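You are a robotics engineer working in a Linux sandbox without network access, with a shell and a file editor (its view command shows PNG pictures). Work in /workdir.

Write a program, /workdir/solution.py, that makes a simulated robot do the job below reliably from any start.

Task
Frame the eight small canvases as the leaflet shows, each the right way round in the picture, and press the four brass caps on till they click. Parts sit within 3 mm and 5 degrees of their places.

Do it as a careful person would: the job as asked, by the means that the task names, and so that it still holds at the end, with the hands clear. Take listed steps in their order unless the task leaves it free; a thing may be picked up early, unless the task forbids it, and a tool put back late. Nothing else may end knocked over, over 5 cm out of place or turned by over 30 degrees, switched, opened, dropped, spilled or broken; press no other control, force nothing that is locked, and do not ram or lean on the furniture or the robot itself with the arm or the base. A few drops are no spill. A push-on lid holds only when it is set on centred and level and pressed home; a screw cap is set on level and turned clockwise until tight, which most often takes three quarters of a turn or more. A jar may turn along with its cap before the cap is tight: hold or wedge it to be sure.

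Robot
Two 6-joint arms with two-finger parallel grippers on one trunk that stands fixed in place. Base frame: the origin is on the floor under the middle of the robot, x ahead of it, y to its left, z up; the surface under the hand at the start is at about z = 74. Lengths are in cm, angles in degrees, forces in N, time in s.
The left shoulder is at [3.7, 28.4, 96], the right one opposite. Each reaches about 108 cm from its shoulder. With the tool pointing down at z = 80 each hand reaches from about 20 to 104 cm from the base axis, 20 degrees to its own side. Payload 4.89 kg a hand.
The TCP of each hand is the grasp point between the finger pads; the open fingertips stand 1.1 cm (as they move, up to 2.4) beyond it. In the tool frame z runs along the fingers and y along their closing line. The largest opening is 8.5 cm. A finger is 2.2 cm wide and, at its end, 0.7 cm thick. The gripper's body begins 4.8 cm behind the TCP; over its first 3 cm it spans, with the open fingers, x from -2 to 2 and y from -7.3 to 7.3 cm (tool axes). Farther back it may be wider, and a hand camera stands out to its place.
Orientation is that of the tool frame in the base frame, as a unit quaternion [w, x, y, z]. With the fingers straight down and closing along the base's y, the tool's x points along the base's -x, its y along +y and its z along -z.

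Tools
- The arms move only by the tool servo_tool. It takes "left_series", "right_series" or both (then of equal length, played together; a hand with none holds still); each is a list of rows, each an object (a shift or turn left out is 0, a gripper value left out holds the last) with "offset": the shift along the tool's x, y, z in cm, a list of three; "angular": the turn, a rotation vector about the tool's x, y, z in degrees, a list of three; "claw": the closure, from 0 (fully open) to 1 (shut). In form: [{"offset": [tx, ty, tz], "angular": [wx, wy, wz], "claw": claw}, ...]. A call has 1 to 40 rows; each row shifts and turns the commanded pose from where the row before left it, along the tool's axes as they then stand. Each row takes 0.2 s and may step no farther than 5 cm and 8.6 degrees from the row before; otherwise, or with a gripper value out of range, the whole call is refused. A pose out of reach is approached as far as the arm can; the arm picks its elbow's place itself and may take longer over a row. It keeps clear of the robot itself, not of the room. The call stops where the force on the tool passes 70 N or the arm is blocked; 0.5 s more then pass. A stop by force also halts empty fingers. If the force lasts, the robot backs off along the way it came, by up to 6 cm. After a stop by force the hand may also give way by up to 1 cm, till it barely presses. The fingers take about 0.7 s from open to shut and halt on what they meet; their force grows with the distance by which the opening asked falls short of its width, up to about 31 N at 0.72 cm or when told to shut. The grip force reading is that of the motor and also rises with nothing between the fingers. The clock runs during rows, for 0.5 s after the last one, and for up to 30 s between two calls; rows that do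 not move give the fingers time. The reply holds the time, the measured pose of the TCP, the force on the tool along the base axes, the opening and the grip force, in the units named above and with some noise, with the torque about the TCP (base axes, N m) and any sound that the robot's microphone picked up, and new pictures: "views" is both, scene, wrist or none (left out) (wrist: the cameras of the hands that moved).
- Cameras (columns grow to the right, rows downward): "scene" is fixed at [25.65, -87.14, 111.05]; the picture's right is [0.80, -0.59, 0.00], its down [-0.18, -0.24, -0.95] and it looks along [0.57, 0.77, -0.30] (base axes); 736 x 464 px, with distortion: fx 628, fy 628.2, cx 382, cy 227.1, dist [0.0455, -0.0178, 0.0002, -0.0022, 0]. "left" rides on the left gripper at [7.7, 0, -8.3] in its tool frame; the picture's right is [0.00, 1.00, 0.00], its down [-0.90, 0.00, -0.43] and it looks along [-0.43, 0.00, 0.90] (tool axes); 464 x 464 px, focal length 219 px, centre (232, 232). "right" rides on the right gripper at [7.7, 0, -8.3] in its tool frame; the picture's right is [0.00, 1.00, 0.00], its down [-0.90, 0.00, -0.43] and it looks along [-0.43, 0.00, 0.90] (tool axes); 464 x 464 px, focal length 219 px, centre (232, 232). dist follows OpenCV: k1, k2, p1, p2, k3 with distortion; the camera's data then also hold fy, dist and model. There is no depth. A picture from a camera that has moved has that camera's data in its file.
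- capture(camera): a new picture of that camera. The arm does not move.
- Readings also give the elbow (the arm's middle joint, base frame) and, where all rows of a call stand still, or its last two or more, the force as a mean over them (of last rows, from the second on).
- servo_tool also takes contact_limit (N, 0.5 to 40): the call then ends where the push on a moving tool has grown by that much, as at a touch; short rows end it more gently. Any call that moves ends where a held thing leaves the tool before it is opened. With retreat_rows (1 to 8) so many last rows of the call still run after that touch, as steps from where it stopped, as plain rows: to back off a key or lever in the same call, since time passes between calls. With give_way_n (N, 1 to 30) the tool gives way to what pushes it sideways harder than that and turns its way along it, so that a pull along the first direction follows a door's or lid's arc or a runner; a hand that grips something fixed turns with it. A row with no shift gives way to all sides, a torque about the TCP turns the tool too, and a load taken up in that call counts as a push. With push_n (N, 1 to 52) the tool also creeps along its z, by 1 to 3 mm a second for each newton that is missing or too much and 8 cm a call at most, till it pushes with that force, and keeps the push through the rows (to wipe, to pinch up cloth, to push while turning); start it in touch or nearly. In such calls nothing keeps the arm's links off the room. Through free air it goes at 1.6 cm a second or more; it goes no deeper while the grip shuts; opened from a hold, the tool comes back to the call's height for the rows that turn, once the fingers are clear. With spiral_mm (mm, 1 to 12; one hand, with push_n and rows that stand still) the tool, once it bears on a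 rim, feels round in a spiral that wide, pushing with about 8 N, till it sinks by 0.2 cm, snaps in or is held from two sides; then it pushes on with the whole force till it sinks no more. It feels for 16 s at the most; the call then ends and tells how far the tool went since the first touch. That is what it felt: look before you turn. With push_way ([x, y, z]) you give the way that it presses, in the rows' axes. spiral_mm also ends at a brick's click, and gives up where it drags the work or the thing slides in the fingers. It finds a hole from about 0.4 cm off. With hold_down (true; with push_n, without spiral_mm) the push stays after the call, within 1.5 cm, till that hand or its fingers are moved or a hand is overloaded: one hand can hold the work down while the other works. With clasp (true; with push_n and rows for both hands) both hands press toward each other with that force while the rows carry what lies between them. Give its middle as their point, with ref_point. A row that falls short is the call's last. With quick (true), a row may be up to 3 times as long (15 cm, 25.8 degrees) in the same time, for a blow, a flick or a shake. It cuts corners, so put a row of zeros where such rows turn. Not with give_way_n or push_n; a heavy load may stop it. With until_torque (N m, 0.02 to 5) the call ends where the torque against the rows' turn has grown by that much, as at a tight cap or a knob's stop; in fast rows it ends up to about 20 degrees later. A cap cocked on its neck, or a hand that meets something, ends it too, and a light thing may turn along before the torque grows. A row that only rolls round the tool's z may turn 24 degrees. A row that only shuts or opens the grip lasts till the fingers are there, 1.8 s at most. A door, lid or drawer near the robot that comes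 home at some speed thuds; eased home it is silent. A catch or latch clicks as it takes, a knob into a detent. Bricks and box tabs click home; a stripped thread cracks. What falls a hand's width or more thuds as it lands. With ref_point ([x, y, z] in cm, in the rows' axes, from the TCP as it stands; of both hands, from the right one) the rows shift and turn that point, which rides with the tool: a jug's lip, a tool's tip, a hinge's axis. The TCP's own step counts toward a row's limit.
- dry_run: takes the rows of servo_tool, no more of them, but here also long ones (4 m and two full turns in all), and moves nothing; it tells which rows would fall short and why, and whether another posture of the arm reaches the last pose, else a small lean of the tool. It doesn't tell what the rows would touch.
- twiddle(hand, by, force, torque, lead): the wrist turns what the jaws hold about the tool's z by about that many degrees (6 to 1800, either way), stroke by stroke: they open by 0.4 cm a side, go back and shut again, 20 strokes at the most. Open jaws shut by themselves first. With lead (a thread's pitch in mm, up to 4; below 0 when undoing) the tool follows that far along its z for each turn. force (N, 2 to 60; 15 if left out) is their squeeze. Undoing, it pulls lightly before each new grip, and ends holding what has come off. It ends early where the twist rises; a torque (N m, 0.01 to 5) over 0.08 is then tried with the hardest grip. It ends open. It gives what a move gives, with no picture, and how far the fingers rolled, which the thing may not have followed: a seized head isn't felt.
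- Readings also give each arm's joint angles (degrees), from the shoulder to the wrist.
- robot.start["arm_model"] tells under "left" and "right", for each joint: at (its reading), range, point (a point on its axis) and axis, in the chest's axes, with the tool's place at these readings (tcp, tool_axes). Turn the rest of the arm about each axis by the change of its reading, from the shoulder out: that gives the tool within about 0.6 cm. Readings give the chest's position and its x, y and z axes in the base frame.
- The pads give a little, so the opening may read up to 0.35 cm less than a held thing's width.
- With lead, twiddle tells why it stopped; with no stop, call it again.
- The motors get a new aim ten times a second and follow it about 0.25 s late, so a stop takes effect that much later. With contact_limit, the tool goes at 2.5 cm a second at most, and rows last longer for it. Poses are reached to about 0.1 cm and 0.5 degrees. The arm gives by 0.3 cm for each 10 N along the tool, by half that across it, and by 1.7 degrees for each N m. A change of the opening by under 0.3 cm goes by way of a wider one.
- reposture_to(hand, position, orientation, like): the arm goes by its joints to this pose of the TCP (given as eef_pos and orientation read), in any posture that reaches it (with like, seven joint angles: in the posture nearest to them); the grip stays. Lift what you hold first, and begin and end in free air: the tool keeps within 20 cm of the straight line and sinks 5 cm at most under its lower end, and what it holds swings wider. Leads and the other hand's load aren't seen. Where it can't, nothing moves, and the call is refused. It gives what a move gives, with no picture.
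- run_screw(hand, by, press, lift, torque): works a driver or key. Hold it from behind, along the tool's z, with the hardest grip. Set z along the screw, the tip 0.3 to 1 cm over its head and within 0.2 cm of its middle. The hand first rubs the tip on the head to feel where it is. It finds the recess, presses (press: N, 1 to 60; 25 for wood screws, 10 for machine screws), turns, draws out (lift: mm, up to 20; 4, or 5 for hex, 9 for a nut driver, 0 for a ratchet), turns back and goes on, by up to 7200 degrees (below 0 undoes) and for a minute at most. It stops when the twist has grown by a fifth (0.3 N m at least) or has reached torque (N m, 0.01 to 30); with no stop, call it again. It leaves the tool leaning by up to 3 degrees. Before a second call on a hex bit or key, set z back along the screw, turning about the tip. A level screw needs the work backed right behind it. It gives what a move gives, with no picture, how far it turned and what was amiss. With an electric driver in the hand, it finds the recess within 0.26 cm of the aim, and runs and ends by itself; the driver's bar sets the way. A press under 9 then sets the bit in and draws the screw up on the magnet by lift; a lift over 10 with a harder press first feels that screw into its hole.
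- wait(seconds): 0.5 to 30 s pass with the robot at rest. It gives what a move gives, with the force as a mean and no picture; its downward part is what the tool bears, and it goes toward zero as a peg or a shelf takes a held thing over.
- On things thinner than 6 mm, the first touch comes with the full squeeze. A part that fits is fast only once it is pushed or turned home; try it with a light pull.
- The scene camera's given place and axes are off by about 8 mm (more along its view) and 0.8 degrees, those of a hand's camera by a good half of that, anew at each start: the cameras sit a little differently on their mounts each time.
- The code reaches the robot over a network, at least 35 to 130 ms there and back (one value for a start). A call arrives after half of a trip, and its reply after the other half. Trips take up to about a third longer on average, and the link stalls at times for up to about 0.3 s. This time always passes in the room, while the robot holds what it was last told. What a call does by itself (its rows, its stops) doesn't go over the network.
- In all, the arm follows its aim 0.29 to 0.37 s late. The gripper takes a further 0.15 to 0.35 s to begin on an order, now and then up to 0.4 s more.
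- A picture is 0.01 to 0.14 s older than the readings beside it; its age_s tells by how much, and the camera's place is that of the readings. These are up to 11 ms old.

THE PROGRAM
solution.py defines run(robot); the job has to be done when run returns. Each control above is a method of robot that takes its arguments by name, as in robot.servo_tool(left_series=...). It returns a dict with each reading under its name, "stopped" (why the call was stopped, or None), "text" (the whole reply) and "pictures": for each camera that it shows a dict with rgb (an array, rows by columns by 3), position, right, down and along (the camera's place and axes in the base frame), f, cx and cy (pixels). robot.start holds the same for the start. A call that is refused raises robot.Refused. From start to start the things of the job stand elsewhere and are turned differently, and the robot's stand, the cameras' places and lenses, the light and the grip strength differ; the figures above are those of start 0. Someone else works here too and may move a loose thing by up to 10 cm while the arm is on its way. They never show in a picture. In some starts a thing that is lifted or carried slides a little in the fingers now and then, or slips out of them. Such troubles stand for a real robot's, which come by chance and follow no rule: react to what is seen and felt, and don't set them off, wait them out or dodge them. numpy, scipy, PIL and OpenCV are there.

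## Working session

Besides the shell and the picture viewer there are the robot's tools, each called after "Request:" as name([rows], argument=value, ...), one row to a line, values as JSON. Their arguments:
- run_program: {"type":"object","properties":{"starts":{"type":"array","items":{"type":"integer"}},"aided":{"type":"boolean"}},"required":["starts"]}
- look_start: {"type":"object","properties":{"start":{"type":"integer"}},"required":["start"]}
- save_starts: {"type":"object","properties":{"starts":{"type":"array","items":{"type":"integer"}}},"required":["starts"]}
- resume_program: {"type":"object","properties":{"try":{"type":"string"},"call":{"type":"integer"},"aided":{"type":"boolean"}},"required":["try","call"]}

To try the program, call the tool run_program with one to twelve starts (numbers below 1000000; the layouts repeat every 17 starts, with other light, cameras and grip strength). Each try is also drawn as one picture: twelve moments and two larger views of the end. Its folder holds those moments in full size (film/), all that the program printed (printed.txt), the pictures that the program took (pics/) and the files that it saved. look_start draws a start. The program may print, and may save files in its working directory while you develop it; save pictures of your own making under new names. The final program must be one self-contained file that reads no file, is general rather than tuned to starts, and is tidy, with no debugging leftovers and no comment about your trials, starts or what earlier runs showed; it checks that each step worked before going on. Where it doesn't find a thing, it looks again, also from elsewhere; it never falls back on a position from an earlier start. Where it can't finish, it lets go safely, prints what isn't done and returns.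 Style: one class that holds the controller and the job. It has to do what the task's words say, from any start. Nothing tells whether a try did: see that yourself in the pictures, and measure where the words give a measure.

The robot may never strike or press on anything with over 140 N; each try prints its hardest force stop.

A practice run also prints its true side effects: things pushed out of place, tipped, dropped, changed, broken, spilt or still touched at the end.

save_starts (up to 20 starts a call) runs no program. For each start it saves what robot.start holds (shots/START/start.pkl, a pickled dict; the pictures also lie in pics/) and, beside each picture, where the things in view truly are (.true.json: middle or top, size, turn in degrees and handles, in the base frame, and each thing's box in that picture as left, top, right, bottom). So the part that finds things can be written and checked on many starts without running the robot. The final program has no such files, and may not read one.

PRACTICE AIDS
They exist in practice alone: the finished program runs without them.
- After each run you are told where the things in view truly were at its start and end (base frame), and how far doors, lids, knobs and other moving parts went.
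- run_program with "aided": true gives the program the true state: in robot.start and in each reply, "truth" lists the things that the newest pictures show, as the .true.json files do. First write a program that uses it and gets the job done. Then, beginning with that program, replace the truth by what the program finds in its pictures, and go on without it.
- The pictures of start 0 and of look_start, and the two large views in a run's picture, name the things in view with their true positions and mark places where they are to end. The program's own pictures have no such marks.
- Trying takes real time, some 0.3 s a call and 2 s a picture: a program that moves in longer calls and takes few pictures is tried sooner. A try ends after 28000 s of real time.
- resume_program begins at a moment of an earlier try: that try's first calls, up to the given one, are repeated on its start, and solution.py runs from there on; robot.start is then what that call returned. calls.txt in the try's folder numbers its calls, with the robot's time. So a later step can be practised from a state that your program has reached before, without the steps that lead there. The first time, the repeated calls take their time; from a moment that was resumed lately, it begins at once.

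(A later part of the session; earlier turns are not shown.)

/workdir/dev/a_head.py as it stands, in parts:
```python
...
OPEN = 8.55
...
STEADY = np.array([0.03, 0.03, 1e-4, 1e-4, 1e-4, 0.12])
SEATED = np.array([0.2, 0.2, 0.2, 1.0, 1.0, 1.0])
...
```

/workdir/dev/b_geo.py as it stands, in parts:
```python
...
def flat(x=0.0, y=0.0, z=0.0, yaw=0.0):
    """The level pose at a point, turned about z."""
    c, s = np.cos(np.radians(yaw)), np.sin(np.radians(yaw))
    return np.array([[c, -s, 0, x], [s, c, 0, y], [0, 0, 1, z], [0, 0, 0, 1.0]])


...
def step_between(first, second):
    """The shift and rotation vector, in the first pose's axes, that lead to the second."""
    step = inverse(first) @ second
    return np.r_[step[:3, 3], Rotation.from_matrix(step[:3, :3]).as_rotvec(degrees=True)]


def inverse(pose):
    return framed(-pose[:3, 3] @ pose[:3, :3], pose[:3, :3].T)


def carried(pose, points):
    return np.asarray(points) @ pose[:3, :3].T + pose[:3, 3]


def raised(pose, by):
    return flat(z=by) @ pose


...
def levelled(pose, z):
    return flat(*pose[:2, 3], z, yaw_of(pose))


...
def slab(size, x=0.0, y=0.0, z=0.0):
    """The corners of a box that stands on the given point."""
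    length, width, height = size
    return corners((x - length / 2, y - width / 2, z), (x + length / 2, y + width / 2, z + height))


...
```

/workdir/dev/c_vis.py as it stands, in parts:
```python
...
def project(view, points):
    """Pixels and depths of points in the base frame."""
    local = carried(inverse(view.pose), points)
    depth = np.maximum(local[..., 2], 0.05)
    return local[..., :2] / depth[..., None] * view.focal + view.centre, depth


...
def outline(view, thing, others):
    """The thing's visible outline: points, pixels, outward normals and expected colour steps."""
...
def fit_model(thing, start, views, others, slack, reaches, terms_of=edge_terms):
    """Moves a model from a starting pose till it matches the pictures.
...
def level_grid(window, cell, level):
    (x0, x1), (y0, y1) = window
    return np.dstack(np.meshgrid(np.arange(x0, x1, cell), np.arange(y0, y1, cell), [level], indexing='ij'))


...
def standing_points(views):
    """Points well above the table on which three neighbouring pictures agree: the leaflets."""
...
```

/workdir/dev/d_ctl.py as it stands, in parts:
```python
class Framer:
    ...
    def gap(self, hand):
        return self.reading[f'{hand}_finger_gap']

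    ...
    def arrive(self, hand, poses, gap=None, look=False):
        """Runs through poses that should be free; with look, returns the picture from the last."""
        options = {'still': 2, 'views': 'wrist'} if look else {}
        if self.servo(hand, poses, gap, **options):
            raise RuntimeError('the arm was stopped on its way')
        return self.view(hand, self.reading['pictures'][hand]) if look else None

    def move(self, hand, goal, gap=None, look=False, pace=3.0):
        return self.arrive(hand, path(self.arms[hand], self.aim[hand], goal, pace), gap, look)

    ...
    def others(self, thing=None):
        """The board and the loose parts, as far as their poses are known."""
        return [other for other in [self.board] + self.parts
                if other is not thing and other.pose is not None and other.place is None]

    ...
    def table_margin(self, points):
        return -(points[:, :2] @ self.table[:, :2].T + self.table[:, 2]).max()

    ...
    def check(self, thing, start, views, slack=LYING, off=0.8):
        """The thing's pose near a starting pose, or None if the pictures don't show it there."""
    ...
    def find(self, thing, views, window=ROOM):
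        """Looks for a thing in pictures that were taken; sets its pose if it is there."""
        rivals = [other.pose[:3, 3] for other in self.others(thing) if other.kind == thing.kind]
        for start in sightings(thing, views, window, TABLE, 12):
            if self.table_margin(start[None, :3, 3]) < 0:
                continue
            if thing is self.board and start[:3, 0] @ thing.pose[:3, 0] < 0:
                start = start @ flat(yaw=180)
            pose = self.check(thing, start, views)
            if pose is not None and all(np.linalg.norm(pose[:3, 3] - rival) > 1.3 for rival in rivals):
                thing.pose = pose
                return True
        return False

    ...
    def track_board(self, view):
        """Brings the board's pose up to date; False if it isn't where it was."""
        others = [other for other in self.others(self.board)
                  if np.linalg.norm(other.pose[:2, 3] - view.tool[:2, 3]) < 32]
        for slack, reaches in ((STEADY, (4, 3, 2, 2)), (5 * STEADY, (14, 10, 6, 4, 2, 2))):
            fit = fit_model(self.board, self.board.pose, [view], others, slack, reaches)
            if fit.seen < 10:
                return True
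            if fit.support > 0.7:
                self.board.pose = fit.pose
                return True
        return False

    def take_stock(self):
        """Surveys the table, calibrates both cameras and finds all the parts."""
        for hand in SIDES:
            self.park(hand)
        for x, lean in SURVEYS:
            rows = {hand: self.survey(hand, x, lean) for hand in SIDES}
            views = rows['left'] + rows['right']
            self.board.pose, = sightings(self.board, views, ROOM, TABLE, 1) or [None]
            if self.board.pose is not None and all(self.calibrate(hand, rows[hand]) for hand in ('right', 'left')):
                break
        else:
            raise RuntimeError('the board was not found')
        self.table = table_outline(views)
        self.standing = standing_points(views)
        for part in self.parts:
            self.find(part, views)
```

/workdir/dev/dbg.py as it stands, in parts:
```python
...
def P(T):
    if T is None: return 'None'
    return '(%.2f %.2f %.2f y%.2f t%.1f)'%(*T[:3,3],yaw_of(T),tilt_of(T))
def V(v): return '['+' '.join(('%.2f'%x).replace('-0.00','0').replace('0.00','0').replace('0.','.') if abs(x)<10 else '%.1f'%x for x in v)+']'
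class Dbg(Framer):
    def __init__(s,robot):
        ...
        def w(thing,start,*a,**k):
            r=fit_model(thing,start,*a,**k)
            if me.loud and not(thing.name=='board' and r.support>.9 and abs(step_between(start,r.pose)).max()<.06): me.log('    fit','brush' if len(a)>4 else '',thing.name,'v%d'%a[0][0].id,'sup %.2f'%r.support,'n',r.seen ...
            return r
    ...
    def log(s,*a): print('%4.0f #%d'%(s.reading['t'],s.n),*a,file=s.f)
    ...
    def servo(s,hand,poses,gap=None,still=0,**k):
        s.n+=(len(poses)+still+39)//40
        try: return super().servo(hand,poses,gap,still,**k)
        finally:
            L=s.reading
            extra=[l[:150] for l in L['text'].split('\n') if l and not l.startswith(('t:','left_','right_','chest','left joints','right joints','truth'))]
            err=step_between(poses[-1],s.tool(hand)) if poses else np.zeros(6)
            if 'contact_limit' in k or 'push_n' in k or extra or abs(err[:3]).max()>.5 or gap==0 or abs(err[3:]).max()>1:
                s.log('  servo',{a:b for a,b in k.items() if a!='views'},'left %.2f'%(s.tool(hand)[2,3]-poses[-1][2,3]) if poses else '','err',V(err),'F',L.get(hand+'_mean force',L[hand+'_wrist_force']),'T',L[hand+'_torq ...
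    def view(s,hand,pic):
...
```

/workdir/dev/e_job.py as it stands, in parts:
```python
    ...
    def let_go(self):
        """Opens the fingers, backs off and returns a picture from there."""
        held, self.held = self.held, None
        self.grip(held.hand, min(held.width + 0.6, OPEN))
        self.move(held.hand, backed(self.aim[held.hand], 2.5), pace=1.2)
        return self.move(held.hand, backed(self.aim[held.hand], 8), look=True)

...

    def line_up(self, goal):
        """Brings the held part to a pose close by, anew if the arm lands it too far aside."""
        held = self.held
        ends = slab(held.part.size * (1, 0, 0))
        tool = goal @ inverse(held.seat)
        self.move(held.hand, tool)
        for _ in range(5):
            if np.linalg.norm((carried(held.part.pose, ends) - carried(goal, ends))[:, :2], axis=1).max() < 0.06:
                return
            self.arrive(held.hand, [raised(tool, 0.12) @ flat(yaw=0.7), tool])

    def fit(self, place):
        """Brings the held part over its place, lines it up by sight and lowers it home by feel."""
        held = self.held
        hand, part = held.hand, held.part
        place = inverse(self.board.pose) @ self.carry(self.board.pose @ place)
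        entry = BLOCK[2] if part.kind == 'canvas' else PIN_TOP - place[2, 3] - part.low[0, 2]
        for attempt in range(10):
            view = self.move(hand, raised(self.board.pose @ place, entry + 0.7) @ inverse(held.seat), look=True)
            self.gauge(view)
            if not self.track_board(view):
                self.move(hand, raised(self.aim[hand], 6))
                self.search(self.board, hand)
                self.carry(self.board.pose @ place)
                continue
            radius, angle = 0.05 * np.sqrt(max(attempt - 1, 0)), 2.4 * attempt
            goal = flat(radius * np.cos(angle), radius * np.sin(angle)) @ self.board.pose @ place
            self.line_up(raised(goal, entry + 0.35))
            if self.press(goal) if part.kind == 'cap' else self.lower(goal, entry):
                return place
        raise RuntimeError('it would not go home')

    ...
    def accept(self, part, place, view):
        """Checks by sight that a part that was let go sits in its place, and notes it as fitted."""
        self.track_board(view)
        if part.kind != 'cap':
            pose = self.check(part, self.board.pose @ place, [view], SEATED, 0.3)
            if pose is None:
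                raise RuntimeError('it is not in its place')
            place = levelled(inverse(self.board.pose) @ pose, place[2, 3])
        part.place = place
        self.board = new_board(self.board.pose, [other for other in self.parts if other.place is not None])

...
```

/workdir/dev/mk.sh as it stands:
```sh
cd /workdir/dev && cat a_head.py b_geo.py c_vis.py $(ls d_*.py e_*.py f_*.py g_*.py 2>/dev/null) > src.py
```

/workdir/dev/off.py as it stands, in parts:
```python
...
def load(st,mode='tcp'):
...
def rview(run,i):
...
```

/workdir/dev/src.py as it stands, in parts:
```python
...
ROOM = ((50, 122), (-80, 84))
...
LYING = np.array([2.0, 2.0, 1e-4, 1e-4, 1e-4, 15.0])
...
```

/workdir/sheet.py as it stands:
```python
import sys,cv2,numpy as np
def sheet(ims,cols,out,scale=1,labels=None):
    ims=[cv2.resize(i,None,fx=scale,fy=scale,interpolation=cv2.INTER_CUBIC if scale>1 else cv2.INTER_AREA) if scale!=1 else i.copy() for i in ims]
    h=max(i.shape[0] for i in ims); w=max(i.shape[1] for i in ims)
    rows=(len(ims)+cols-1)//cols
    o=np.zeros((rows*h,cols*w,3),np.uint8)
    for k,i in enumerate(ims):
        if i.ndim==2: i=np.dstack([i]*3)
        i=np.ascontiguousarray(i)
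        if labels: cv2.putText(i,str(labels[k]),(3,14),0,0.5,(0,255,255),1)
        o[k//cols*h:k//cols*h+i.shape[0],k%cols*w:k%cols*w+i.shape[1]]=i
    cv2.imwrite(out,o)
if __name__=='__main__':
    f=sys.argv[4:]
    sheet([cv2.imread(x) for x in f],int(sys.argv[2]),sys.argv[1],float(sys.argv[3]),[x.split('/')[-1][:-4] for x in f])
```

View /workdir/v/a.png

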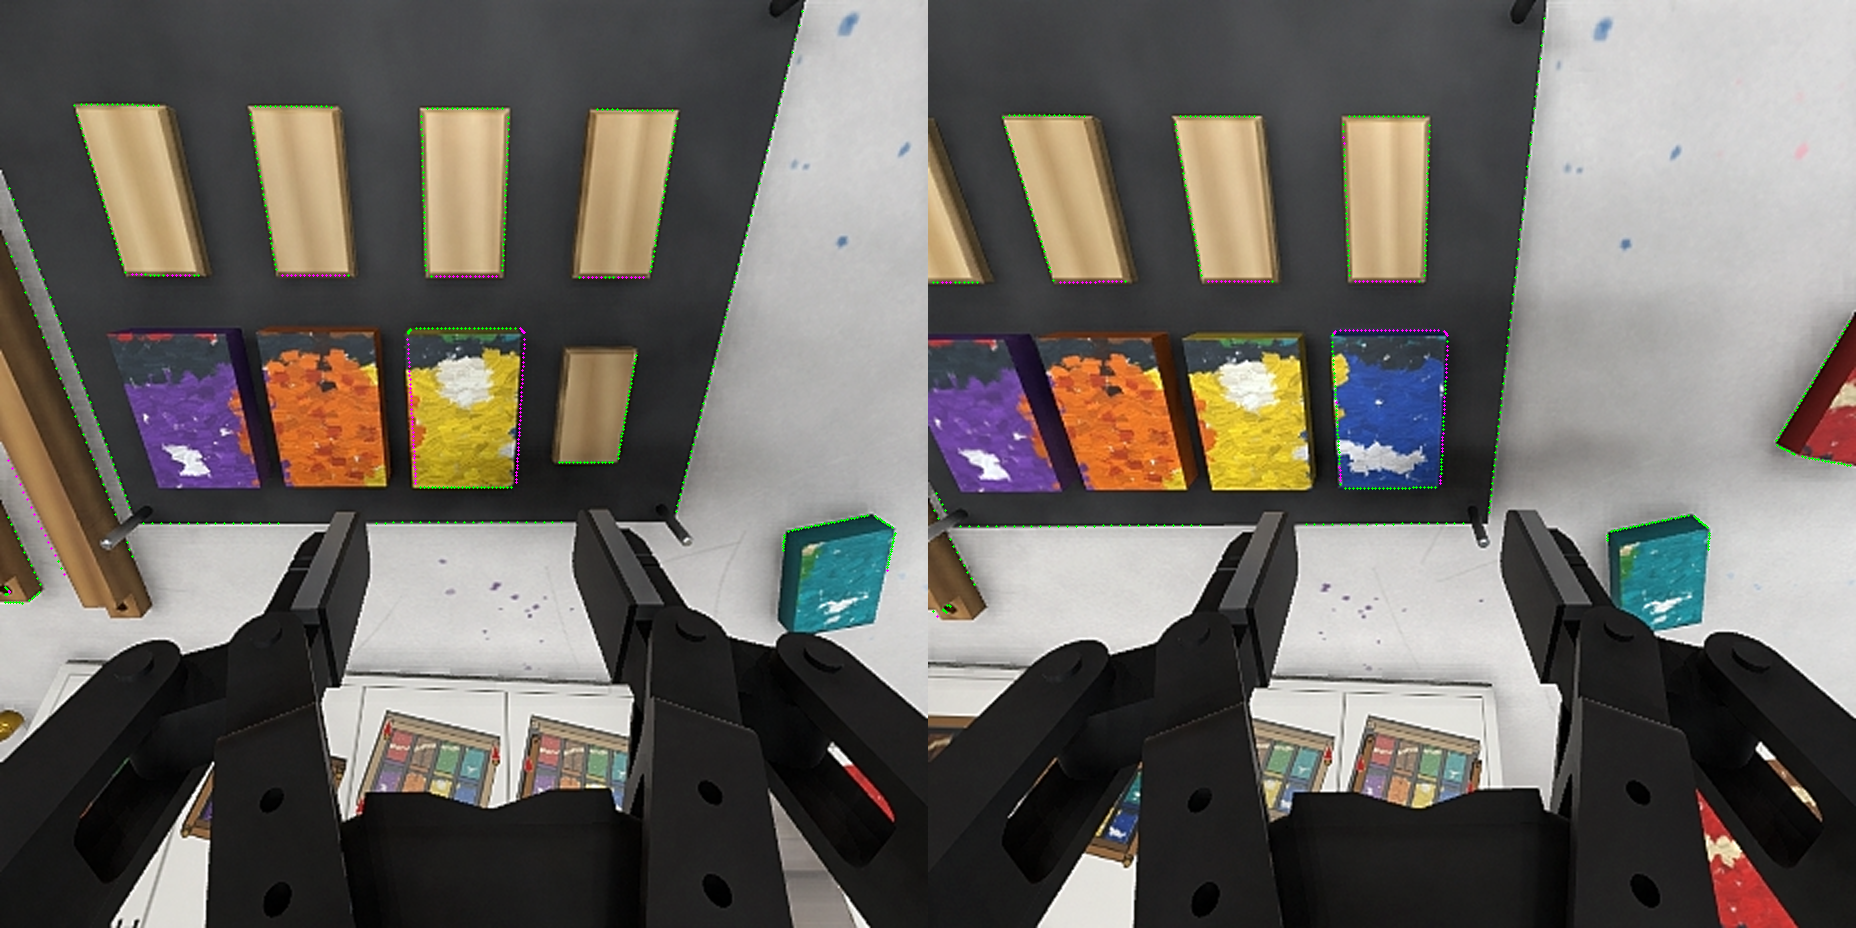

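```bash
cd /workdir/dev; cat > t_stock.py <<'E'
from off import *
import glob
from dbg import P
for d in sorted(glob.glob('/workdir/runs/'+sys.argv[1]+'*')):
    s=pickle.load(open(d+'/stock.pkl','rb'))
    print(d[14:],[ (p.name,P(p.pose)) for p in s['parts'][8:]])
    im=np.full((400,820,3),255,np.uint8); px=lambda p:(int((82-p[1])*5),int((125-p[0])*5))
    g=level_grid(ROOM,.5,74).reshape(-1,3); ins=(g[:,:2]@s['table'][:,:2].T+s['table'][:,2]).max(1)<0
    for p in g[ins]: cv2.circle(im,px(p),2,(230,230,230),-1)
    for t in [s['board']]+s['parts']:
        if t.pose is not None: cv2.polylines(im,[np.int32([px(p) for p in carried(t.pose,slab(t.size))[[0,2,6,4]]])],True,(0,0,0))
    for p in s['standing']: cv2.circle(im,px(p),2,(int(255-(p[2]-74)*10),0,int((p[2]-74)*10)),-1)
    globals().setdefault('ims',[]).append(im)
sheet(ims,min(len(ims),3),'/workdir/v/a.png',1 if len(ims)<3 else .7)
E
python3 t_stock.py 011
```

```text
011_start0 [('long rail', '(82.06 -22.13 74.00 y1.86 t0.0)'), ('long rail', '(80.83 -28.04 74.00 y-0.77 t0.0)'), ('short rail', '(77.54 -34.97 74.00 y175.27 t0.0)'), ('short rail', '(73.40 -46.72 74.00 y39.07 t0.0)'), ('cap', '(88.07 -42.17 74.00 y-0.98 t0.0)'), ('cap', '(100.94 -41.15 74.00 y1.61 t0.0)'), ('cap', '(92.74 -31.88 74.00 y-0.89 t0.0)'), ('cap', '(109.03 -34.30 74.00 y0.48 t0.0)')]
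```

View /workdir/v/a.png

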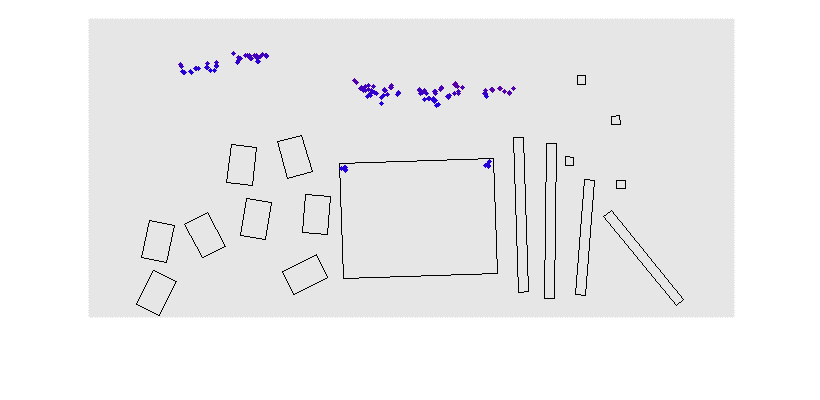

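```bash
cd /workdir/dev; python3 - <<'E'
from off import *
from dbg import P
for i in (32,36):
  v=rview('011',i)
  for t in v.objs:
    if 'long' in t.name:
        r=outline(v,t,[o for o in v.objs if o is not t]); r2=outline(v,t,[]); print(i,t.name,P(t.pose),len(r[0]),len(r2[0]), project(v,carried(t.pose,[[14.45,0,1.2]]))[0])
        f=fit_model(t,t.pose,[v],[o for o in v.objs if o is not t],LYING,(8,5,3,2,2)); print(step_between(t.pose,f.pose),f.support)
  print([ (t['name'],t['centre'],t['yaw']) for t in v.truth if 'long' in t['name']])
E
```

```text
32 long rail (82.06 -22.13 74.00 y1.86 t0.0) 135 135 [[425.697  48.526]]
[-0.052  0.099 -0.    -0.     0.     0.023] 1.0
32 long rail (80.83 -28.04 74.00 y-0.77 t0.0) 51 51 [[497.04   70.561]]
[-0.     0.067 -0.    -0.    -0.     0.004] 1.0
[('long frame rail', [82.0, -22.1, 75.2], 2.0), ('long frame rail', [80.8, -28.0, 75.2], -1.0)]
36 long rail (82.06 -22.13 74.00 y1.86 t0.0) 49 52 [[ 59.029 303.058]]
[ 0.     0.031 -0.    -0.     0.     0.388] 1.0
36 long rail (80.83 -28.04 74.00 y-0.77 t0.0) 33 33 [[  0.931 294.585]]
[-0.062 -0.124 -0.    -0.     0.     0.891] 1.0
[('long frame rail', [82.0, -22.1, 75.2], 2.0), ('long frame rail', [80.8, -28.0, 75.2], -1.0)]
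```

```bash
cd /workdir/dev; python3 - <<'E'
s=open('e_job.py').read()
s=s.replace("min(held.width + 0.6, OPEN)","min(held.width + 0.4, OPEN)")
a=s.index('    def line_up('); b=s.index('    def fit(')
s=s[:a]+'''    def line_up(self, goal):
        """Brings the held part to a pose close by, and again with a small swing if it lands askew."""
        held = self.held
        tool = goal @ inverse(held.seat)
        self.move(held.hand, tool)
        for _ in range(6):
            if np.radians(abs(step_between(goal, held.part.pose)[5])) * held.part.size[0] < 0.06:
                return
            self.arrive(held.hand, [raised(tool, 0.12) @ flat(yaw=0.7), tool])

'''+s[b:]
s=s.replace('''            pose = self.check(part, self.board.pose @ place, [view], SEATED, 0.3)
            if pose is None:
                raise RuntimeError('it is not in its place')
            place = levelled(inverse(self.board.pose) @ pose, place[2, 3])''','''            fit = fit_model(part, self.board.pose @ place, [view], self.others(part), SEATED, (6, 4, 2, 2),
                            brush_terms if part.kind == 'canvas' else edge_terms)
            if fit.support < 0.5:
                raise RuntimeError('it is not in its place')
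            place = levelled(inverse(self.board.pose) @ fit.pose, place[2, 3])''')
open('e_job.py','w').write(s)
s=open('d_ctl.py').read()
s=s.replace("if fit.support > 0.7:\n                self.board.pose","if fit.support > 0.6:\n                self.board.pose")
s=s.replace("((STEADY, (4, 3, 2, 2)), (5 * STEADY, (14, 10, 6, 4, 2, 2)))","((2 * STEADY, (5, 4, 3, 2, 2)), (8 * STEADY, (14, 10, 6, 4, 2, 2)))")
s=s.replace("if self.table_margin(start[None, :3, 3]) < 0:","if self.table_margin(start[None, :3, 3]) < -3:")
s=s.replace('''        self.standing = standing_points(views)
''','''        points = standing_points(views)
        self.standing = points[(abs(carried(inverse(self.board.pose), points)) > (17, 13, 99)).any(1)]
''')
open('d_ctl.py','w').write(s)
s=open('dbg.py').read()
s=s.replace("""            if 'contact_limit' in k or 'push_n' in k or extra or abs(err[:3]).max()>.5 or gap==0 or abs(err[3:]).max()>1:
                s.log('  servo',{a:b for a,b in k.items() if a!='views'},""","""            if ('contact_limit' in k and s.held) or 'push_n' in k or extra or abs(err[:3]).max()>.5 or gap==0 or abs(err[3:]).max()>1:
                s.log('  servo',*['%s%s'%(a[0],b) for a,b in k.items() if a!='views'],""")
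s=s.replace("'F',L.get(hand+'_mean force',L[hand+'_wrist_force']),'T',L[hand+'_torque'],'gap',s.gap(hand),[e.replace('the force on the tool changed by as much as was asked','TOUCH')[:60 if 'as much as' in e else 150] for e in extra])","'F',V(L.get(hand+'_mean force',L[hand+'_wrist_force'])),'T',V(L[hand+'_torque']),'gap',s.gap(hand),*['TOUCH' if 'as much as' in e else e for e in extra])")
s=s.replace("if me.loud and not(thing.name=='board' and r.support>.9 and abs(step_between(start,r.pose)).max()<.06)","if me.loud and not(r.support>.85 and abs(step_between(start,r.pose)[:3]).max()<.08 and abs(step_between(start,r.pose)[3:]).max()<.3)")
open('dbg.py','w').write(s)
E
sh mk.sh; python3 -c "import dbg"
```

```text
(no output)
```

Request:
run_program(starts=[0,1,3,5,10], aided=true)

```text
start 0: the program ran to its end; ended at 461 s after 207 calls; force stops 0; side effects: none; picture: runs/012_start0/film.png
truly, at the start (base frame, cm): backing board middle [81.3, -1.7, 76.2], turned -88.0 degrees; blue mini canvas middle [76.7, 50.5, 74.8], turned -102.0 degrees; yellow mini canvas middle [70.0, 21.1, 74.8], turned -154.0 degrees; orange mini canvas middle [92.0, 33.7, 74.8], turned 83.0 degrees; purple mini canvas middle [82.1, 18.7, 74.8], turned 86.0 degrees; teal mini canvas middle [93.6, 23.0, 74.8], turned -74.0 degrees; green mini canvas middle [66.3, 50.7, 74.8], turned -116.0 degrees; brown mini canvas middle [77.9, 41.0, 74.8], turned -63.0 degrees; red mini canvas middle [81.2, 30.7, 74.8], turned -99.0 degrees; long frame rail middle [82.0, -22.1, 75.2], turned 2.0 degrees; long frame rail middle [80.8, -28.0, 75.2], turned -1.0 degrees; short frame rail middle [77.5, -35.0, 75.2], turned -5.0 degrees; short frame rail middle [73.4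, -46.7, 75.2], turned -141.0 degrees; corner cap middle [92.7, -31.9, 74.8], turned -74.0 degrees; corner cap middle [88.1, -42.2, 74.8], turned -53.0 degrees; corner cap middle [109.0, -34.3, 74.8], turned 73.0 degrees
truly, at the end (base frame, cm): backing board middle [78.5, -4.0, 76.2], turned -87.0 degrees; blue mini canvas middle [82.4, 5.9, 75.9], turned -88.0 degrees; yellow mini canvas middle [82.8, -0.6, 75.9], turned -87.0 degrees; orange mini canvas middle [83.0, -7.0, 75.9], turned -89.0 degrees; purple mini canvas middle [83.4, -13.4, 75.9], turned -87.0 degrees; teal mini canvas middle [73.6, 5.5, 75.9], turned -88.0 degrees; green mini canvas middle [73.8, -1.0, 75.9], turned -88.0 degrees; brown mini canvas middle [74.3, -7.4, 75.9], turned -87.0 degrees; red mini canvas middle [74.5, -13.8, 75.9], turned -88.0 degrees; long frame rail middle [67.9, -4.4, 76.3], turned 92.0 degrees; long frame rail middle [89.0, -3.6, 76.3], turned 93.0 degrees; short frame rail middle [77.5, -35.0, 75.2], turned -5.0 degrees; short frame rail middle [73.4, -46.7, 75.2], turned -141.0 degrees; corner cap middle [92.7, -31.9, 74.8], turned -74.0 degrees; corner cap middle [88.1, -42.2, 74.8], turned -53.0 degrees; corner cap middle [109.0, -34.3, 74.8], turned 73.0 degrees
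long rail: it is not in its place
long rail: no grip reaches it
long rail: no grip reaches it
long rail: no grip reaches it
long rail: no grip reaches it
long rail: no grip reaches it

start 1: the program ran to its end; ended at 530 s after 236 calls; force stops 0; side effects: none; picture: runs/012_start1/film.png
truly, at the start (base frame, cm): backing board middle [84.2, -4.0, 76.2], turned -154.0 degrees; blue mini canvas middle [80.8, 34.4, 74.8], turned -95.0 degrees; yellow mini canvas middle [69.5, 17.5, 74.8], turned 87.0 degrees; orange mini canvas middle [92.7, 35.4, 74.8], turned -88.0 degrees; purple mini canvas middle [79.5, 18.5, 74.8], turned 78.0 degrees; teal mini canvas middle [94.3, 20.7, 74.8], turned -89.0 degrees; green mini canvas middle [78.6, 47.6, 74.8], turned -159.0 degrees; brown mini canvas middle [66.8, 27.1, 74.8], turned 49.0 degrees; red mini canvas middle [84.1, 26.9, 74.8], turned -97.0 degrees; long frame rail middle [86.4, -24.6, 75.2], turned -1.0 degrees; long frame rail middle [87.5, -29.7, 75.2], turned -3.0 degrees; short frame rail middle [76.7, -37.7, 75.2], turned 2.0 degrees; short frame rail middle [77.2, -51.5, 75.2], turned -47.0 degrees; corner cap middle [95.2, -35.1, 74.8], turned -80.0 degrees; corner cap middle [90.2, -44.4, 74.8], turned 52.0 degrees; corner cap middle [94.6, -39.5, 74.8], turned -7.0 degrees
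truly, at the end (base frame, cm): backing board middle [79.0, -3.9, 76.2], turned -172.0 degrees; blue mini canvas middle [89.2, -6.9, 75.9], turned -172.0 degrees; yellow mini canvas middle [82.8, -7.9, 75.9], turned -172.0 degrees; orange mini canvas middle [76.4, -8.7, 75.9], turned -172.0 degrees; purple mini canvas middle [70.1, -9.7, 75.9], turned -172.0 degrees; teal mini canvas middle [87.9, 2.0, 75.9], turned -172.0 degrees; green mini canvas middle [81.5, 1.0, 75.9], turned -172.0 degrees; brown mini canvas middle [75.2, 0.0, 75.9], turned -172.0 degrees; red mini canvas middle [68.8, -0.8, 75.9], turned -172.0 degrees; long frame rail middle [80.5, -14.3, 76.3], turned 8.0 degrees; long frame rail middle [87.5, -29.7, 75.2], turned -3.0 degrees; short frame rail middle [76.7, -37.7, 75.2], turned 2.0 degrees; short frame rail middle [77.2, -51.5, 75.2], turned -47.0 degrees; corner cap middle [95.2, -35.1, 74.8], turned -80.0 degrees; corner cap middle [90.2, -44.4, 74.8], turned 52.0 degrees; corner cap middle [94.6, -39.5, 74.8], turned -7.0 degrees
brown: it slipped out of the fingers
long rail: no grip reaches it
long rail: no grip reaches it
long rail: no grip reaches it
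long rail: no grip reaches it
long rail: no grip reaches it
long rail: no grip reaches it

start 3: the program ran to its end; ended at 751 s after 300 calls; force stops 0; side effects: none; picture: runs/012_start3/film.png
truly, at the start (base frame, cm): backing board middle [83.0, 14.6, 76.2], turned -92.0 degrees; blue mini canvas middle [91.6, 60.9, 74.8], turned -75.0 degrees; yellow mini canvas middle [65.0, 41.3, 74.8], turned -155.0 degrees; orange mini canvas middle [91.6, 49.3, 74.8], turned -60.0 degrees; purple mini canvas middle [77.1, 37.4, 74.8], turned 88.0 degrees; teal mini canvas middle [95.3, 38.9, 74.8], turned 116.0 degrees; green mini canvas middle [71.5, 66.1, 74.8], turned -36.0 degrees; brown mini canvas middle [68.9, 54.1, 74.8], turned 85.0 degrees; red mini canvas middle [79.9, 44.5, 74.8], turned -85.0 degrees; long frame rail middle [86.6, -6.8, 75.2], turned 3.0 degrees; long frame rail middle [79.6, -14.3, 75.2], turned -1.0 degrees; short frame rail middle [76.5, -18.5, 75.2], turned 1.0 degrees; short frame rail middle [73.4, -25.9, 75.2], turned 3.0 degrees; corner cap middle [92.7, -19.2, 74.8], turned -88.0 degrees; corner cap middle [90.8, -24.0, 74.8], turned -109.0 degrees; corner cap middle [105.9, -19.3, 74.8], turned -104.0 degrees
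truly, at the end (base frame, cm): backing board middle [77.0, 10.4, 76.2], turned -88.0 degrees; blue mini canvas middle [81.0, 20.3, 75.9], turned -88.0 degrees; yellow mini canvas middle [81.3, 13.8, 75.9], turned -88.0 degrees; orange mini canvas middle [81.7, 7.4, 75.9], turned -88.0 degrees; purple mini canvas middle [82.0, 1.0, 75.9], turned -88.0 degrees; teal mini canvas middle [72.1, 19.9, 75.9], turned -87.0 degrees; green mini canvas middle [72.4, 13.4, 75.9], turned -88.0 degrees; brown mini canvas middle [72.7, 7.0, 75.9], turned -88.0 degrees; red mini canvas middle [73.0, 0.6, 75.9], turned -88.0 degrees; long frame rail middle [86.6, -6.8, 75.2], turned 3.0 degrees; long frame rail middle [79.6, -14.3, 75.2], turned -1.0 degrees; short frame rail middle [76.5, -18.5, 75.2], turned 1.0 degrees; short frame rail middle [73.4, -25.9, 75.2], turned 3.0 degrees; corner cap middle [92.7, -19.2, 74.8], turned -88.0 degrees; corner cap middle [90.8, -24.0, 74.8], turned -109.0 degrees; corner cap middle [105.9, -19.3, 74.8], turned -104.0 degrees
long rail: it keeps moving
long rail: it keeps moving
long rail: it keeps moving
long rail: it keeps moving
long rail: it keeps moving
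long rail: it keeps moving

start 5: the program ran to its end; ended at 665 s after 315 calls; force stops 0; side effects: short rail1 is still touched; picture: runs/012_start5/film.png
truly, at the start (base frame, cm): backing board middle [84.5, -4.5, 76.2], turned -17.0 degrees; blue mini canvas middle [80.1, 51.5, 74.8], turned 46.0 degrees; yellow mini canvas middle [65.3, 21.8, 74.8], turned -99.0 degrees; orange mini canvas middle [90.9, 44.0, 74.8], turned 65.0 degrees; purple mini canvas middle [75.4, 18.0, 74.8], turned -92.0 degrees; teal mini canvas middle [99.0, 16.9, 74.8], turned -116.0 degrees; green mini canvas middle [68.4, 49.6, 74.8], turned 87.0 degrees; brown mini canvas middle [68.4, 31.8, 74.8], turned 73.0 degrees; red mini canvas middle [88.1, 25.4, 74.8], turned 17.0 degrees; long frame rail middle [84.6, -52.6, 75.2], turned -174.0 degrees; long frame rail middle [83.8, -26.7, 75.2], turned -5.0 degrees; short frame rail middle [81.7, -33.7, 75.2], turned -6.0 degrees; short frame rail middle [76.1, -43.7, 75.2], turned -1.0 degrees; corner cap middle [96.1, -38.9, 74.8], turned -122.0 degrees; corner cap middle [97.4, -34.6, 74.8], turned -68.0 degrees; corner cap middle [104.8, -32.7, 74.8], turned 104.0 degrees
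truly, at the end (base frame, cm): backing board middle [83.6, -4.4, 76.2], turned -13.0 degrees; blue mini canvas middle [75.2, 2.2, 75.9], turned -13.0 degrees; yellow mini canvas middle [81.5, 0.6, 75.9], turned -13.0 degrees; orange mini canvas middle [87.8, -0.8, 75.9], turned -13.0 degrees; purple mini canvas middle [94.0, -2.3, 75.9], turned -13.0 degrees; teal mini canvas middle [73.2, -6.5, 75.9], turned -13.0 degrees; green mini canvas middle [79.5, -8.0, 75.9], turned -13.0 degrees; brown mini canvas middle [85.7, -9.5, 75.9], turned -13.0 degrees; red mini canvas middle [91.9, -11.0, 75.9], turned -13.0 degrees; long frame rail middle [81.2, -14.7, 76.3], turned 167.0 degrees; long frame rail middle [85.9, 5.9, 76.3], turned -13.0 degrees; short frame rail middle [81.7, -33.7, 75.2], turned -6.0 degrees; short frame rail middle [69.4, -1.0, 78.4], turned 77.0 degrees; corner cap middle [96.1, -38.9, 74.8], turned -122.0 degrees; corner cap middle [97.4, -34.6, 74.8], turned -68.0 degrees; corner cap middle [104.8, -32.7, 74.8], turned 104.0 degrees
blue: it keeps moving
short rail: it would not go home
(s.state(),open('state_%d.pkl'%s.n,'wb')); return super().mount_part(part)
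                                                                                           ~~~~~~~~~~~~~~~~~~^^^^^^
  File "/workdir/dev/src.py", line 1249, in mount_part
    self.recover()
    ~~~~~~~~~~~~^^
  File "/workdir/dev/dbg.py", line 55, in recover
    s.log('RECOVER',repr(sys.exc_info()[1])); return super().recover(*a)
                                                     ~~~~~~~~~~~~~~~^^^^
  File "/workdir/dev/src.py", line 1230, in recover
    raise RuntimeError('still holding')
RuntimeError: still holding

start 10: the program ran to its end; ended at 435 s after 205 calls; force stops 0; side effects: blue canvas is still touched; picture: runs/012_start10/film.png
truly, at the start (base frame, cm): backing board middle [84.7, 8.7, 76.2], turned 100.0 degrees; blue mini canvas middle [87.0, 56.1, 74.8], turned -146.0 degrees; yellow mini canvas middle [65.6, 30.9, 74.8], turned 172.0 degrees; orange mini canvas middle [95.3, 41.5, 74.8], turned 5.0 degrees; purple mini canvas middle [82.1, 32.5, 74.8], turned 168.0 degrees; teal mini canvas middle [95.6, 31.6, 74.8], turned -106.0 degrees; green mini canvas middle [74.6, 58.1, 74.8], turned -18.0 degrees; brown mini canvas middle [72.0, 45.6, 74.8], turned -3.0 degrees; red mini canvas middle [85.5, 43.7, 74.8], turned -96.0 degrees; long frame rail middle [90.2, -12.5, 75.2], turned 1.0 degrees; long frame rail middle [78.9, -17.8, 75.2], turned -5.0 degrees; short frame rail middle [106.1, -33.9, 75.2], turned 82.0 degrees; short frame rail middle [80.4, -32.4, 75.2], turned 135.0 degrees; corner cap middle [96.9, -21.6, 74.8], turned -98.0 degrees; corner cap middle [96.2, -40.1, 74.8], turned 97.0 degrees; corner cap middle [100.8, -20.7, 74.8], turned -160.0 degrees
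truly, at the end (base frame, cm): backing board middle [77.8, 5.4, 76.2], turned 92.0 degrees; blue mini canvas middle [81.8, 15.1, 76.6], turned -88.0 degrees; yellow mini canvas middle [82.1, 8.7, 75.9], turned -88.0 degrees; orange mini canvas middle [82.3, 2.3, 75.9], turned -88.0 degrees; purple mini canvas middle [82.5, -4.1, 75.9], turned -88.0 degrees; teal mini canvas middle [95.6, 31.6, 74.8], turned -106.0 degrees; green mini canvas middle [74.6, 58.1, 74.8], turned -18.0 degrees; brown mini canvas middle [72.0, 45.6, 74.8], turned -3.0 degrees; red mini canvas middle [85.5, 43.7, 74.8], turned -96.0 degrees; long frame rail middle [90.2, -12.5, 75.2], turned 1.0 degrees; long frame rail middle [78.9, -17.8, 75.2], turned -5.0 degrees; short frame rail middle [106.1, -33.9, 75.2], turned 82.0 degrees; short frame rail middle [80.4, -32.4, 75.2], turned 135.0 degrees; corner cap middle [96.9, -21.6, 74.8], turned -98.0 degrees; corner cap middle [96.2, -40.1, 74.8], turned 97.0 degrees; corner cap middle [100.8, -20.7, 74.8], turned -160.0 degrees
blue: it would not go home
(s.state(),open('state_%d.pkl'%s.n,'wb')); return super().mount_part(part)
                                                                                           ~~~~~~~~~~~~~~~~~~^^^^^^
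  File "/workdir/dev/src.py", line 1249, in mount_part
    self.recover()
    ~~~~~~~~~~~~^^
  File "/workdir/dev/dbg.py", line 55, in recover
    s.log('RECOVER',repr(sys.exc_info()[1])); return super().recover(*a)
                                                     ~~~~~~~~~~~~~~~^^^^
  File "/workdir/dev/src.py", line 1230, in recover
    raise RuntimeError('still holding')
RuntimeError: still holding
```

```bash
cd /workdir/runs; sed -n '/===== long/,$p' 012_start0/log.txt | cut -c1-200 | head -40; echo; sed -n '/===== brown/,/===== green/p' 012_start1/log.txt | cut -c1-200;  sed -n '/===== long/,$p' 012_start1/log.txt | cut -c1-200 | head -16; tail -qn1 012_*/log.txt
```

```text
 376 #164 ===== long rail
 376 #164 plan long rail (82.07 -22.10 74.00 y1.88 t0.0) right (0, 0, 0) place (0.00 -10.55 1.06 y0.00 t0.0) spot None 0.7s
 384 #166     fit  long rail v63 sup 0.72 n 148 d [-.03 -.02 0 0 0 -.10]
 385 #167     fit  long rail v64 sup 0.66 n 114 d [.04 .05 0 0 0 .11]
 390 #170   servo  err [0 0 0 0 0 0] F [-.28 -.11 .23] T [0 -.08 .03] gap 2.01
 396 #173     fit  long rail v65 sup 0.74 n 66 d [-.03 0 -.17 -.05 .44 -.03]
 407 #181   servo c1.2 left 0.25 err [.01 -.01 -.25 0 .09 -.33] F [.90 -1.10 0] T [-.03 0 -.06] gap 2.01 TOUCH
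 408 #182     fit  long rail v66 sup 0.77 n 66 d [-.01 -.01 -.06 -.03 .23 -.06]
 413 #185   servo c1.2 left -0.07 err [-.06 -.04 .07 -.07 -.08 .01] F [-.30 .20 -.10] T [-.06 -.01 .01] gap 2.01
 417 #186   servo c5 left 0.38 err [-.07 .01 -.38 0 .33 .17] F [.60 -.20 .40] T [-.04 0 .02] gap 2.01 TOUCH
 417 #186 let go (-0.05 -10.55 0.91 y179.83 t0.3)
 422 #189 released long rail (67.90 -4.38 74.91 y92.27 t0.3) TRUE [67.9, -4.4] z75.1 y92.0 t0 board (78.44 -3.98 74.00 y-87.56 t0.0)
 422 #189     fit brush long rail v67 sup 0.84 n 149 d [.01 -.02 .05 .03 .50 -.24]
 422 #189 ===== long rail
 422 #189 plan long rail (80.85 -28.02 74.00 y-0.73 t0.0) right (0, 6, 0) place (0.00 10.55 1.06 y0.00 t0.0) spot None 0.3s
 433 #194   servo  err [0 0 0 0 0 0] F [.08 -.03 .09] T [-.01 .07 .04] gap 2.0
 439 #197     fit  long rail v70 sup 0.77 n 76 d [-.04 .03 -.39 .03 1.90 .15]
 442 #199   servo c1.2 left 0.49 err [-.02 .08 -.49 0 .07 -.06] F [.10 .70 -.70] T [-.11 -.06 .02] gap 2.0 TOUCH
 444 #200     fit  long rail v71 sup 0.89 n 76 d [-.01 .03 -.12 0 .53 .14]
 448 #202   servo c1.2 left 0.07 err [-.04 .01 -.06 -.14 -.22 .02] F [-.70 -.10 -.40] T [-.06 -.04 .01] gap 2.0
 452 #203   servo c5 left 0.24 err [-.08 0 -.23 .01 .12 -.07] F [.30 1.20 1.80] T [0 .01 -.04] gap 2.0 TOUCH
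 452 #203 let go (-0.04 10.54 0.79 y-179.93 t0.1)
 456 #206 released long rail (88.99 -3.49 74.79 y92.52 t0.1) TRUE [89.0, -3.6] z75.1 y93.0 t0 board (78.46 -3.98 74.00 y-87.55 t0.0)
 456 #206     fit brush long rail v72 sup 0.46 n 180 d [-.04 .12 -.03 -.22 .03 .09]
 456 #206 RECOVER RuntimeError('it is not in its place')
 456 #206 RECOVER RuntimeError('no grip reaches it')
 456 #206 RECOVER RuntimeError('no grip reaches it')
 456 #206 RECOVER RuntimeError('no grip reaches it')
 456 #206 RECOVER RuntimeError('no grip reaches it')
 456 #206 RECOVER RuntimeError('no grip reaches it')
 461 #207 END real 678s cpu 58s

 305 #125 ===== brown
 305 #125 plan brown (66.77 27.16 74.00 y49.19 t0.0) left (270, 0, 0) place (3.20 -4.45 1.06 y0.00 t0.0) spot None 0.7s
 310 #127     fit  brown v57 sup 0.57 n 140 d [-.01 -.01 0 0 0 -.03]
 315 #130   servo  err [0 0 0 0 0 0] F [.22 .22 .10] T [.01 .02 .01] gap 5.07
 320 #132   servo left 0.03 err [-7.40 1.42 -.04 -.33 -.22 37.4] F [-.10 -1.00 -.60] T [-.03 -.03 -.01] gap 0.0 stopped in row 15 (left hand): the held thing left the tool; the commanded pose is now t
 320 #132 RECOVER RuntimeError('it slipped out of the fingers')
 323 #134 plan brown (73.14 7.30 79.23 y150.26 t0.4) right (270, 0, 0) place (3.20 -4.45 1.06 y0.00 t0.0) spot None 1.1s
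 332 #136     fit  brown v58 sup 0.06 n 138 d [.30 .15 0 0 0 -8.09]
 333 #137 SEARCH brown (73.14 7.30 79.23 y150.26 t0.4) TRUE [71.0, 14.0] z74.0 y117.0 t0
 337 #139     fit  brown v60 sup 0.85 n 280 d [.21 .07 0 0 0 -3.13]
 337 #139 found brown (70.97 13.95 74.00 y116.87 t0.0) TRUE [71.0, 14.0] z74.0 y117.0 t0
 337 #139 plan brown (70.97 13.95 74.00 y116.87 t0.0) right (270, 0, 0) place (3.20 -4.45 1.06 y0.00 t0.0) spot None 0.9s
 340 #140     fit  brown v61 sup 0.86 n 140 d [.04 -.04 0 0 0 -.31]
 342 #141     fit  brown v62 sup 0.38 n 140 d [-.03 .02 0 0 0 -.26]
 343 #142 SEARCH brown (70.99 14.00 74.00 y116.56 t0.0) TRUE [71.0, 14.0] z74.0 y117.0 t0
 346 #144     fit  brown v64 sup 0.86 n 280 d [-.01 .03 0 0 0 -3.44]
 346 #144 found brown (70.97 13.97 74.00 y116.56 t0.0) TRUE [71.0, 14.0] z74.0 y117.0 t0
 346 #144 plan brown (70.97 13.97 74.00 y116.56 t0.0) right (270, 0, 0) place (3.20 -4.45 1.06 y0.00 t0.0) spot None 1.1s
 352 #146     fit  brown v66 sup 0.56 n 140 d [-.03 0 0 0 0 .06]
 356 #149   servo  err [0 0 0 0 0 0] F [-.11 .02 -.02] T [0 .01 -.02] gap 5.07
 366 #154   servo c4 left 0.04 err [.08 -.02 -.04 .25 -.20 -.29] F [-.30 4.20 .60] T [.16 .01 -.06] gap 5.07
 368 #155   servo c5 left 0.56 err [.07 0 -.56 .24 -.04 -.29] F [.70 .40 .90] T [-.04 .03 -.01] gap 5.07 TOUCH
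 368 #155 let go (3.19 -4.38 1.12 y0.29 t0.2)
 373 #158 released brown (75.67 0.07 75.12 y-171.97 t0.2) TRUE [75.5, 0.0] z75.1 y-172.0 t0 board (79.42 -3.84 74.00 y-172.27 t0.0)
 373 #158     fit  board v68 sup 1.00 n 229 d [.18 -.01 0 0 0 .49]
 373 #158 ===== green
 432 #187 ===== long rail
 432 #187 plan long rail (86.39 -24.59 74.00 y-0.88 t0.0) right (0, 0, 0) place (0.00 10.55 1.06 y0.00 t0.0) spot None 0.5s
 441 #189     fit  long rail v77 sup 0.73 n 146 d [.01 -.03 0 0 0 0]
 442 #190     fit  long rail v78 sup 0.70 n 110 d [0 .01 0 0 0 -.03]
 447 #193   servo  err [0 0 0 0 0 0] F [-.07 .18 .09] T [-.02 -.04 -.03] gap 2.03
 451 #196     fit  long rail v79 sup 0.80 n 66 d [.05 -.01 -.02 .01 .02 .12]
 459 #201   servo c1.2 left 0.20 err [0 -.02 -.20 .13 -.32 -.04] F [-.30 1.00 -.60] T [.02 .08 0] gap 2.03 TOUCH
 463 #204   servo c1.2 left 0.32 err [-.03 -.01 -.32 .08 .39 -.03] F [.60 .10 -2.20] T [0 .11 .02] gap 2.03 TOUCH
 465 #205     fit  long rail v81 sup 0.81 n 66 d [0 -.01 .06 -.02 -.25 .14]
 468 #207   servo c1.2 left 0.36 err [.01 .03 -.36 .11 -.20 0] F [.20 1.00 -1.10] T [-.03 .04 .01] gap 2.03 TOUCH
 470 #208     fit  long rail v82 sup 0.81 n 66 d [-.01 -.01 .07 .01 -.39 .14]
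 473 #210   servo c1.2 left 0.28 err [.04 .01 -.28 -.19 .31 .02] F [1.20 -.10 -1.00] T [-.02 .08 -.03] gap 2.03 TOUCH
 474 #211     fit  long rail v83 sup 0.73 n 66 d [0 -.01 .05 .03 -.21 .13]
 478 #213   servo c1.2 left 0.66 err [-.03 -.03 -.66 .06 -.12 .03] F [.10 -.50 -1.50] T [.01 .06 -.04] gap 2.03 TOUCH
 479 #214     fit  long rail v84 sup 0.73 n 66 d [0 -.01 .01 .04 -.06 .13]
 482 #216   servo c1.2 left 0.34 err [.03 .06 -.34 .05 -.07 .01] F [.30 0 -1.50] T [-.03 .04 .01] gap 2.03 TOUCH
 461 #207 END real 678s cpu 58s
 530 #236 END real 763s cpu 69s
 435 #205 END real 672s cpu 68s
 751 #300 END real 1067s cpu 138s
 665 #315 END real 973s cpu 72s
```

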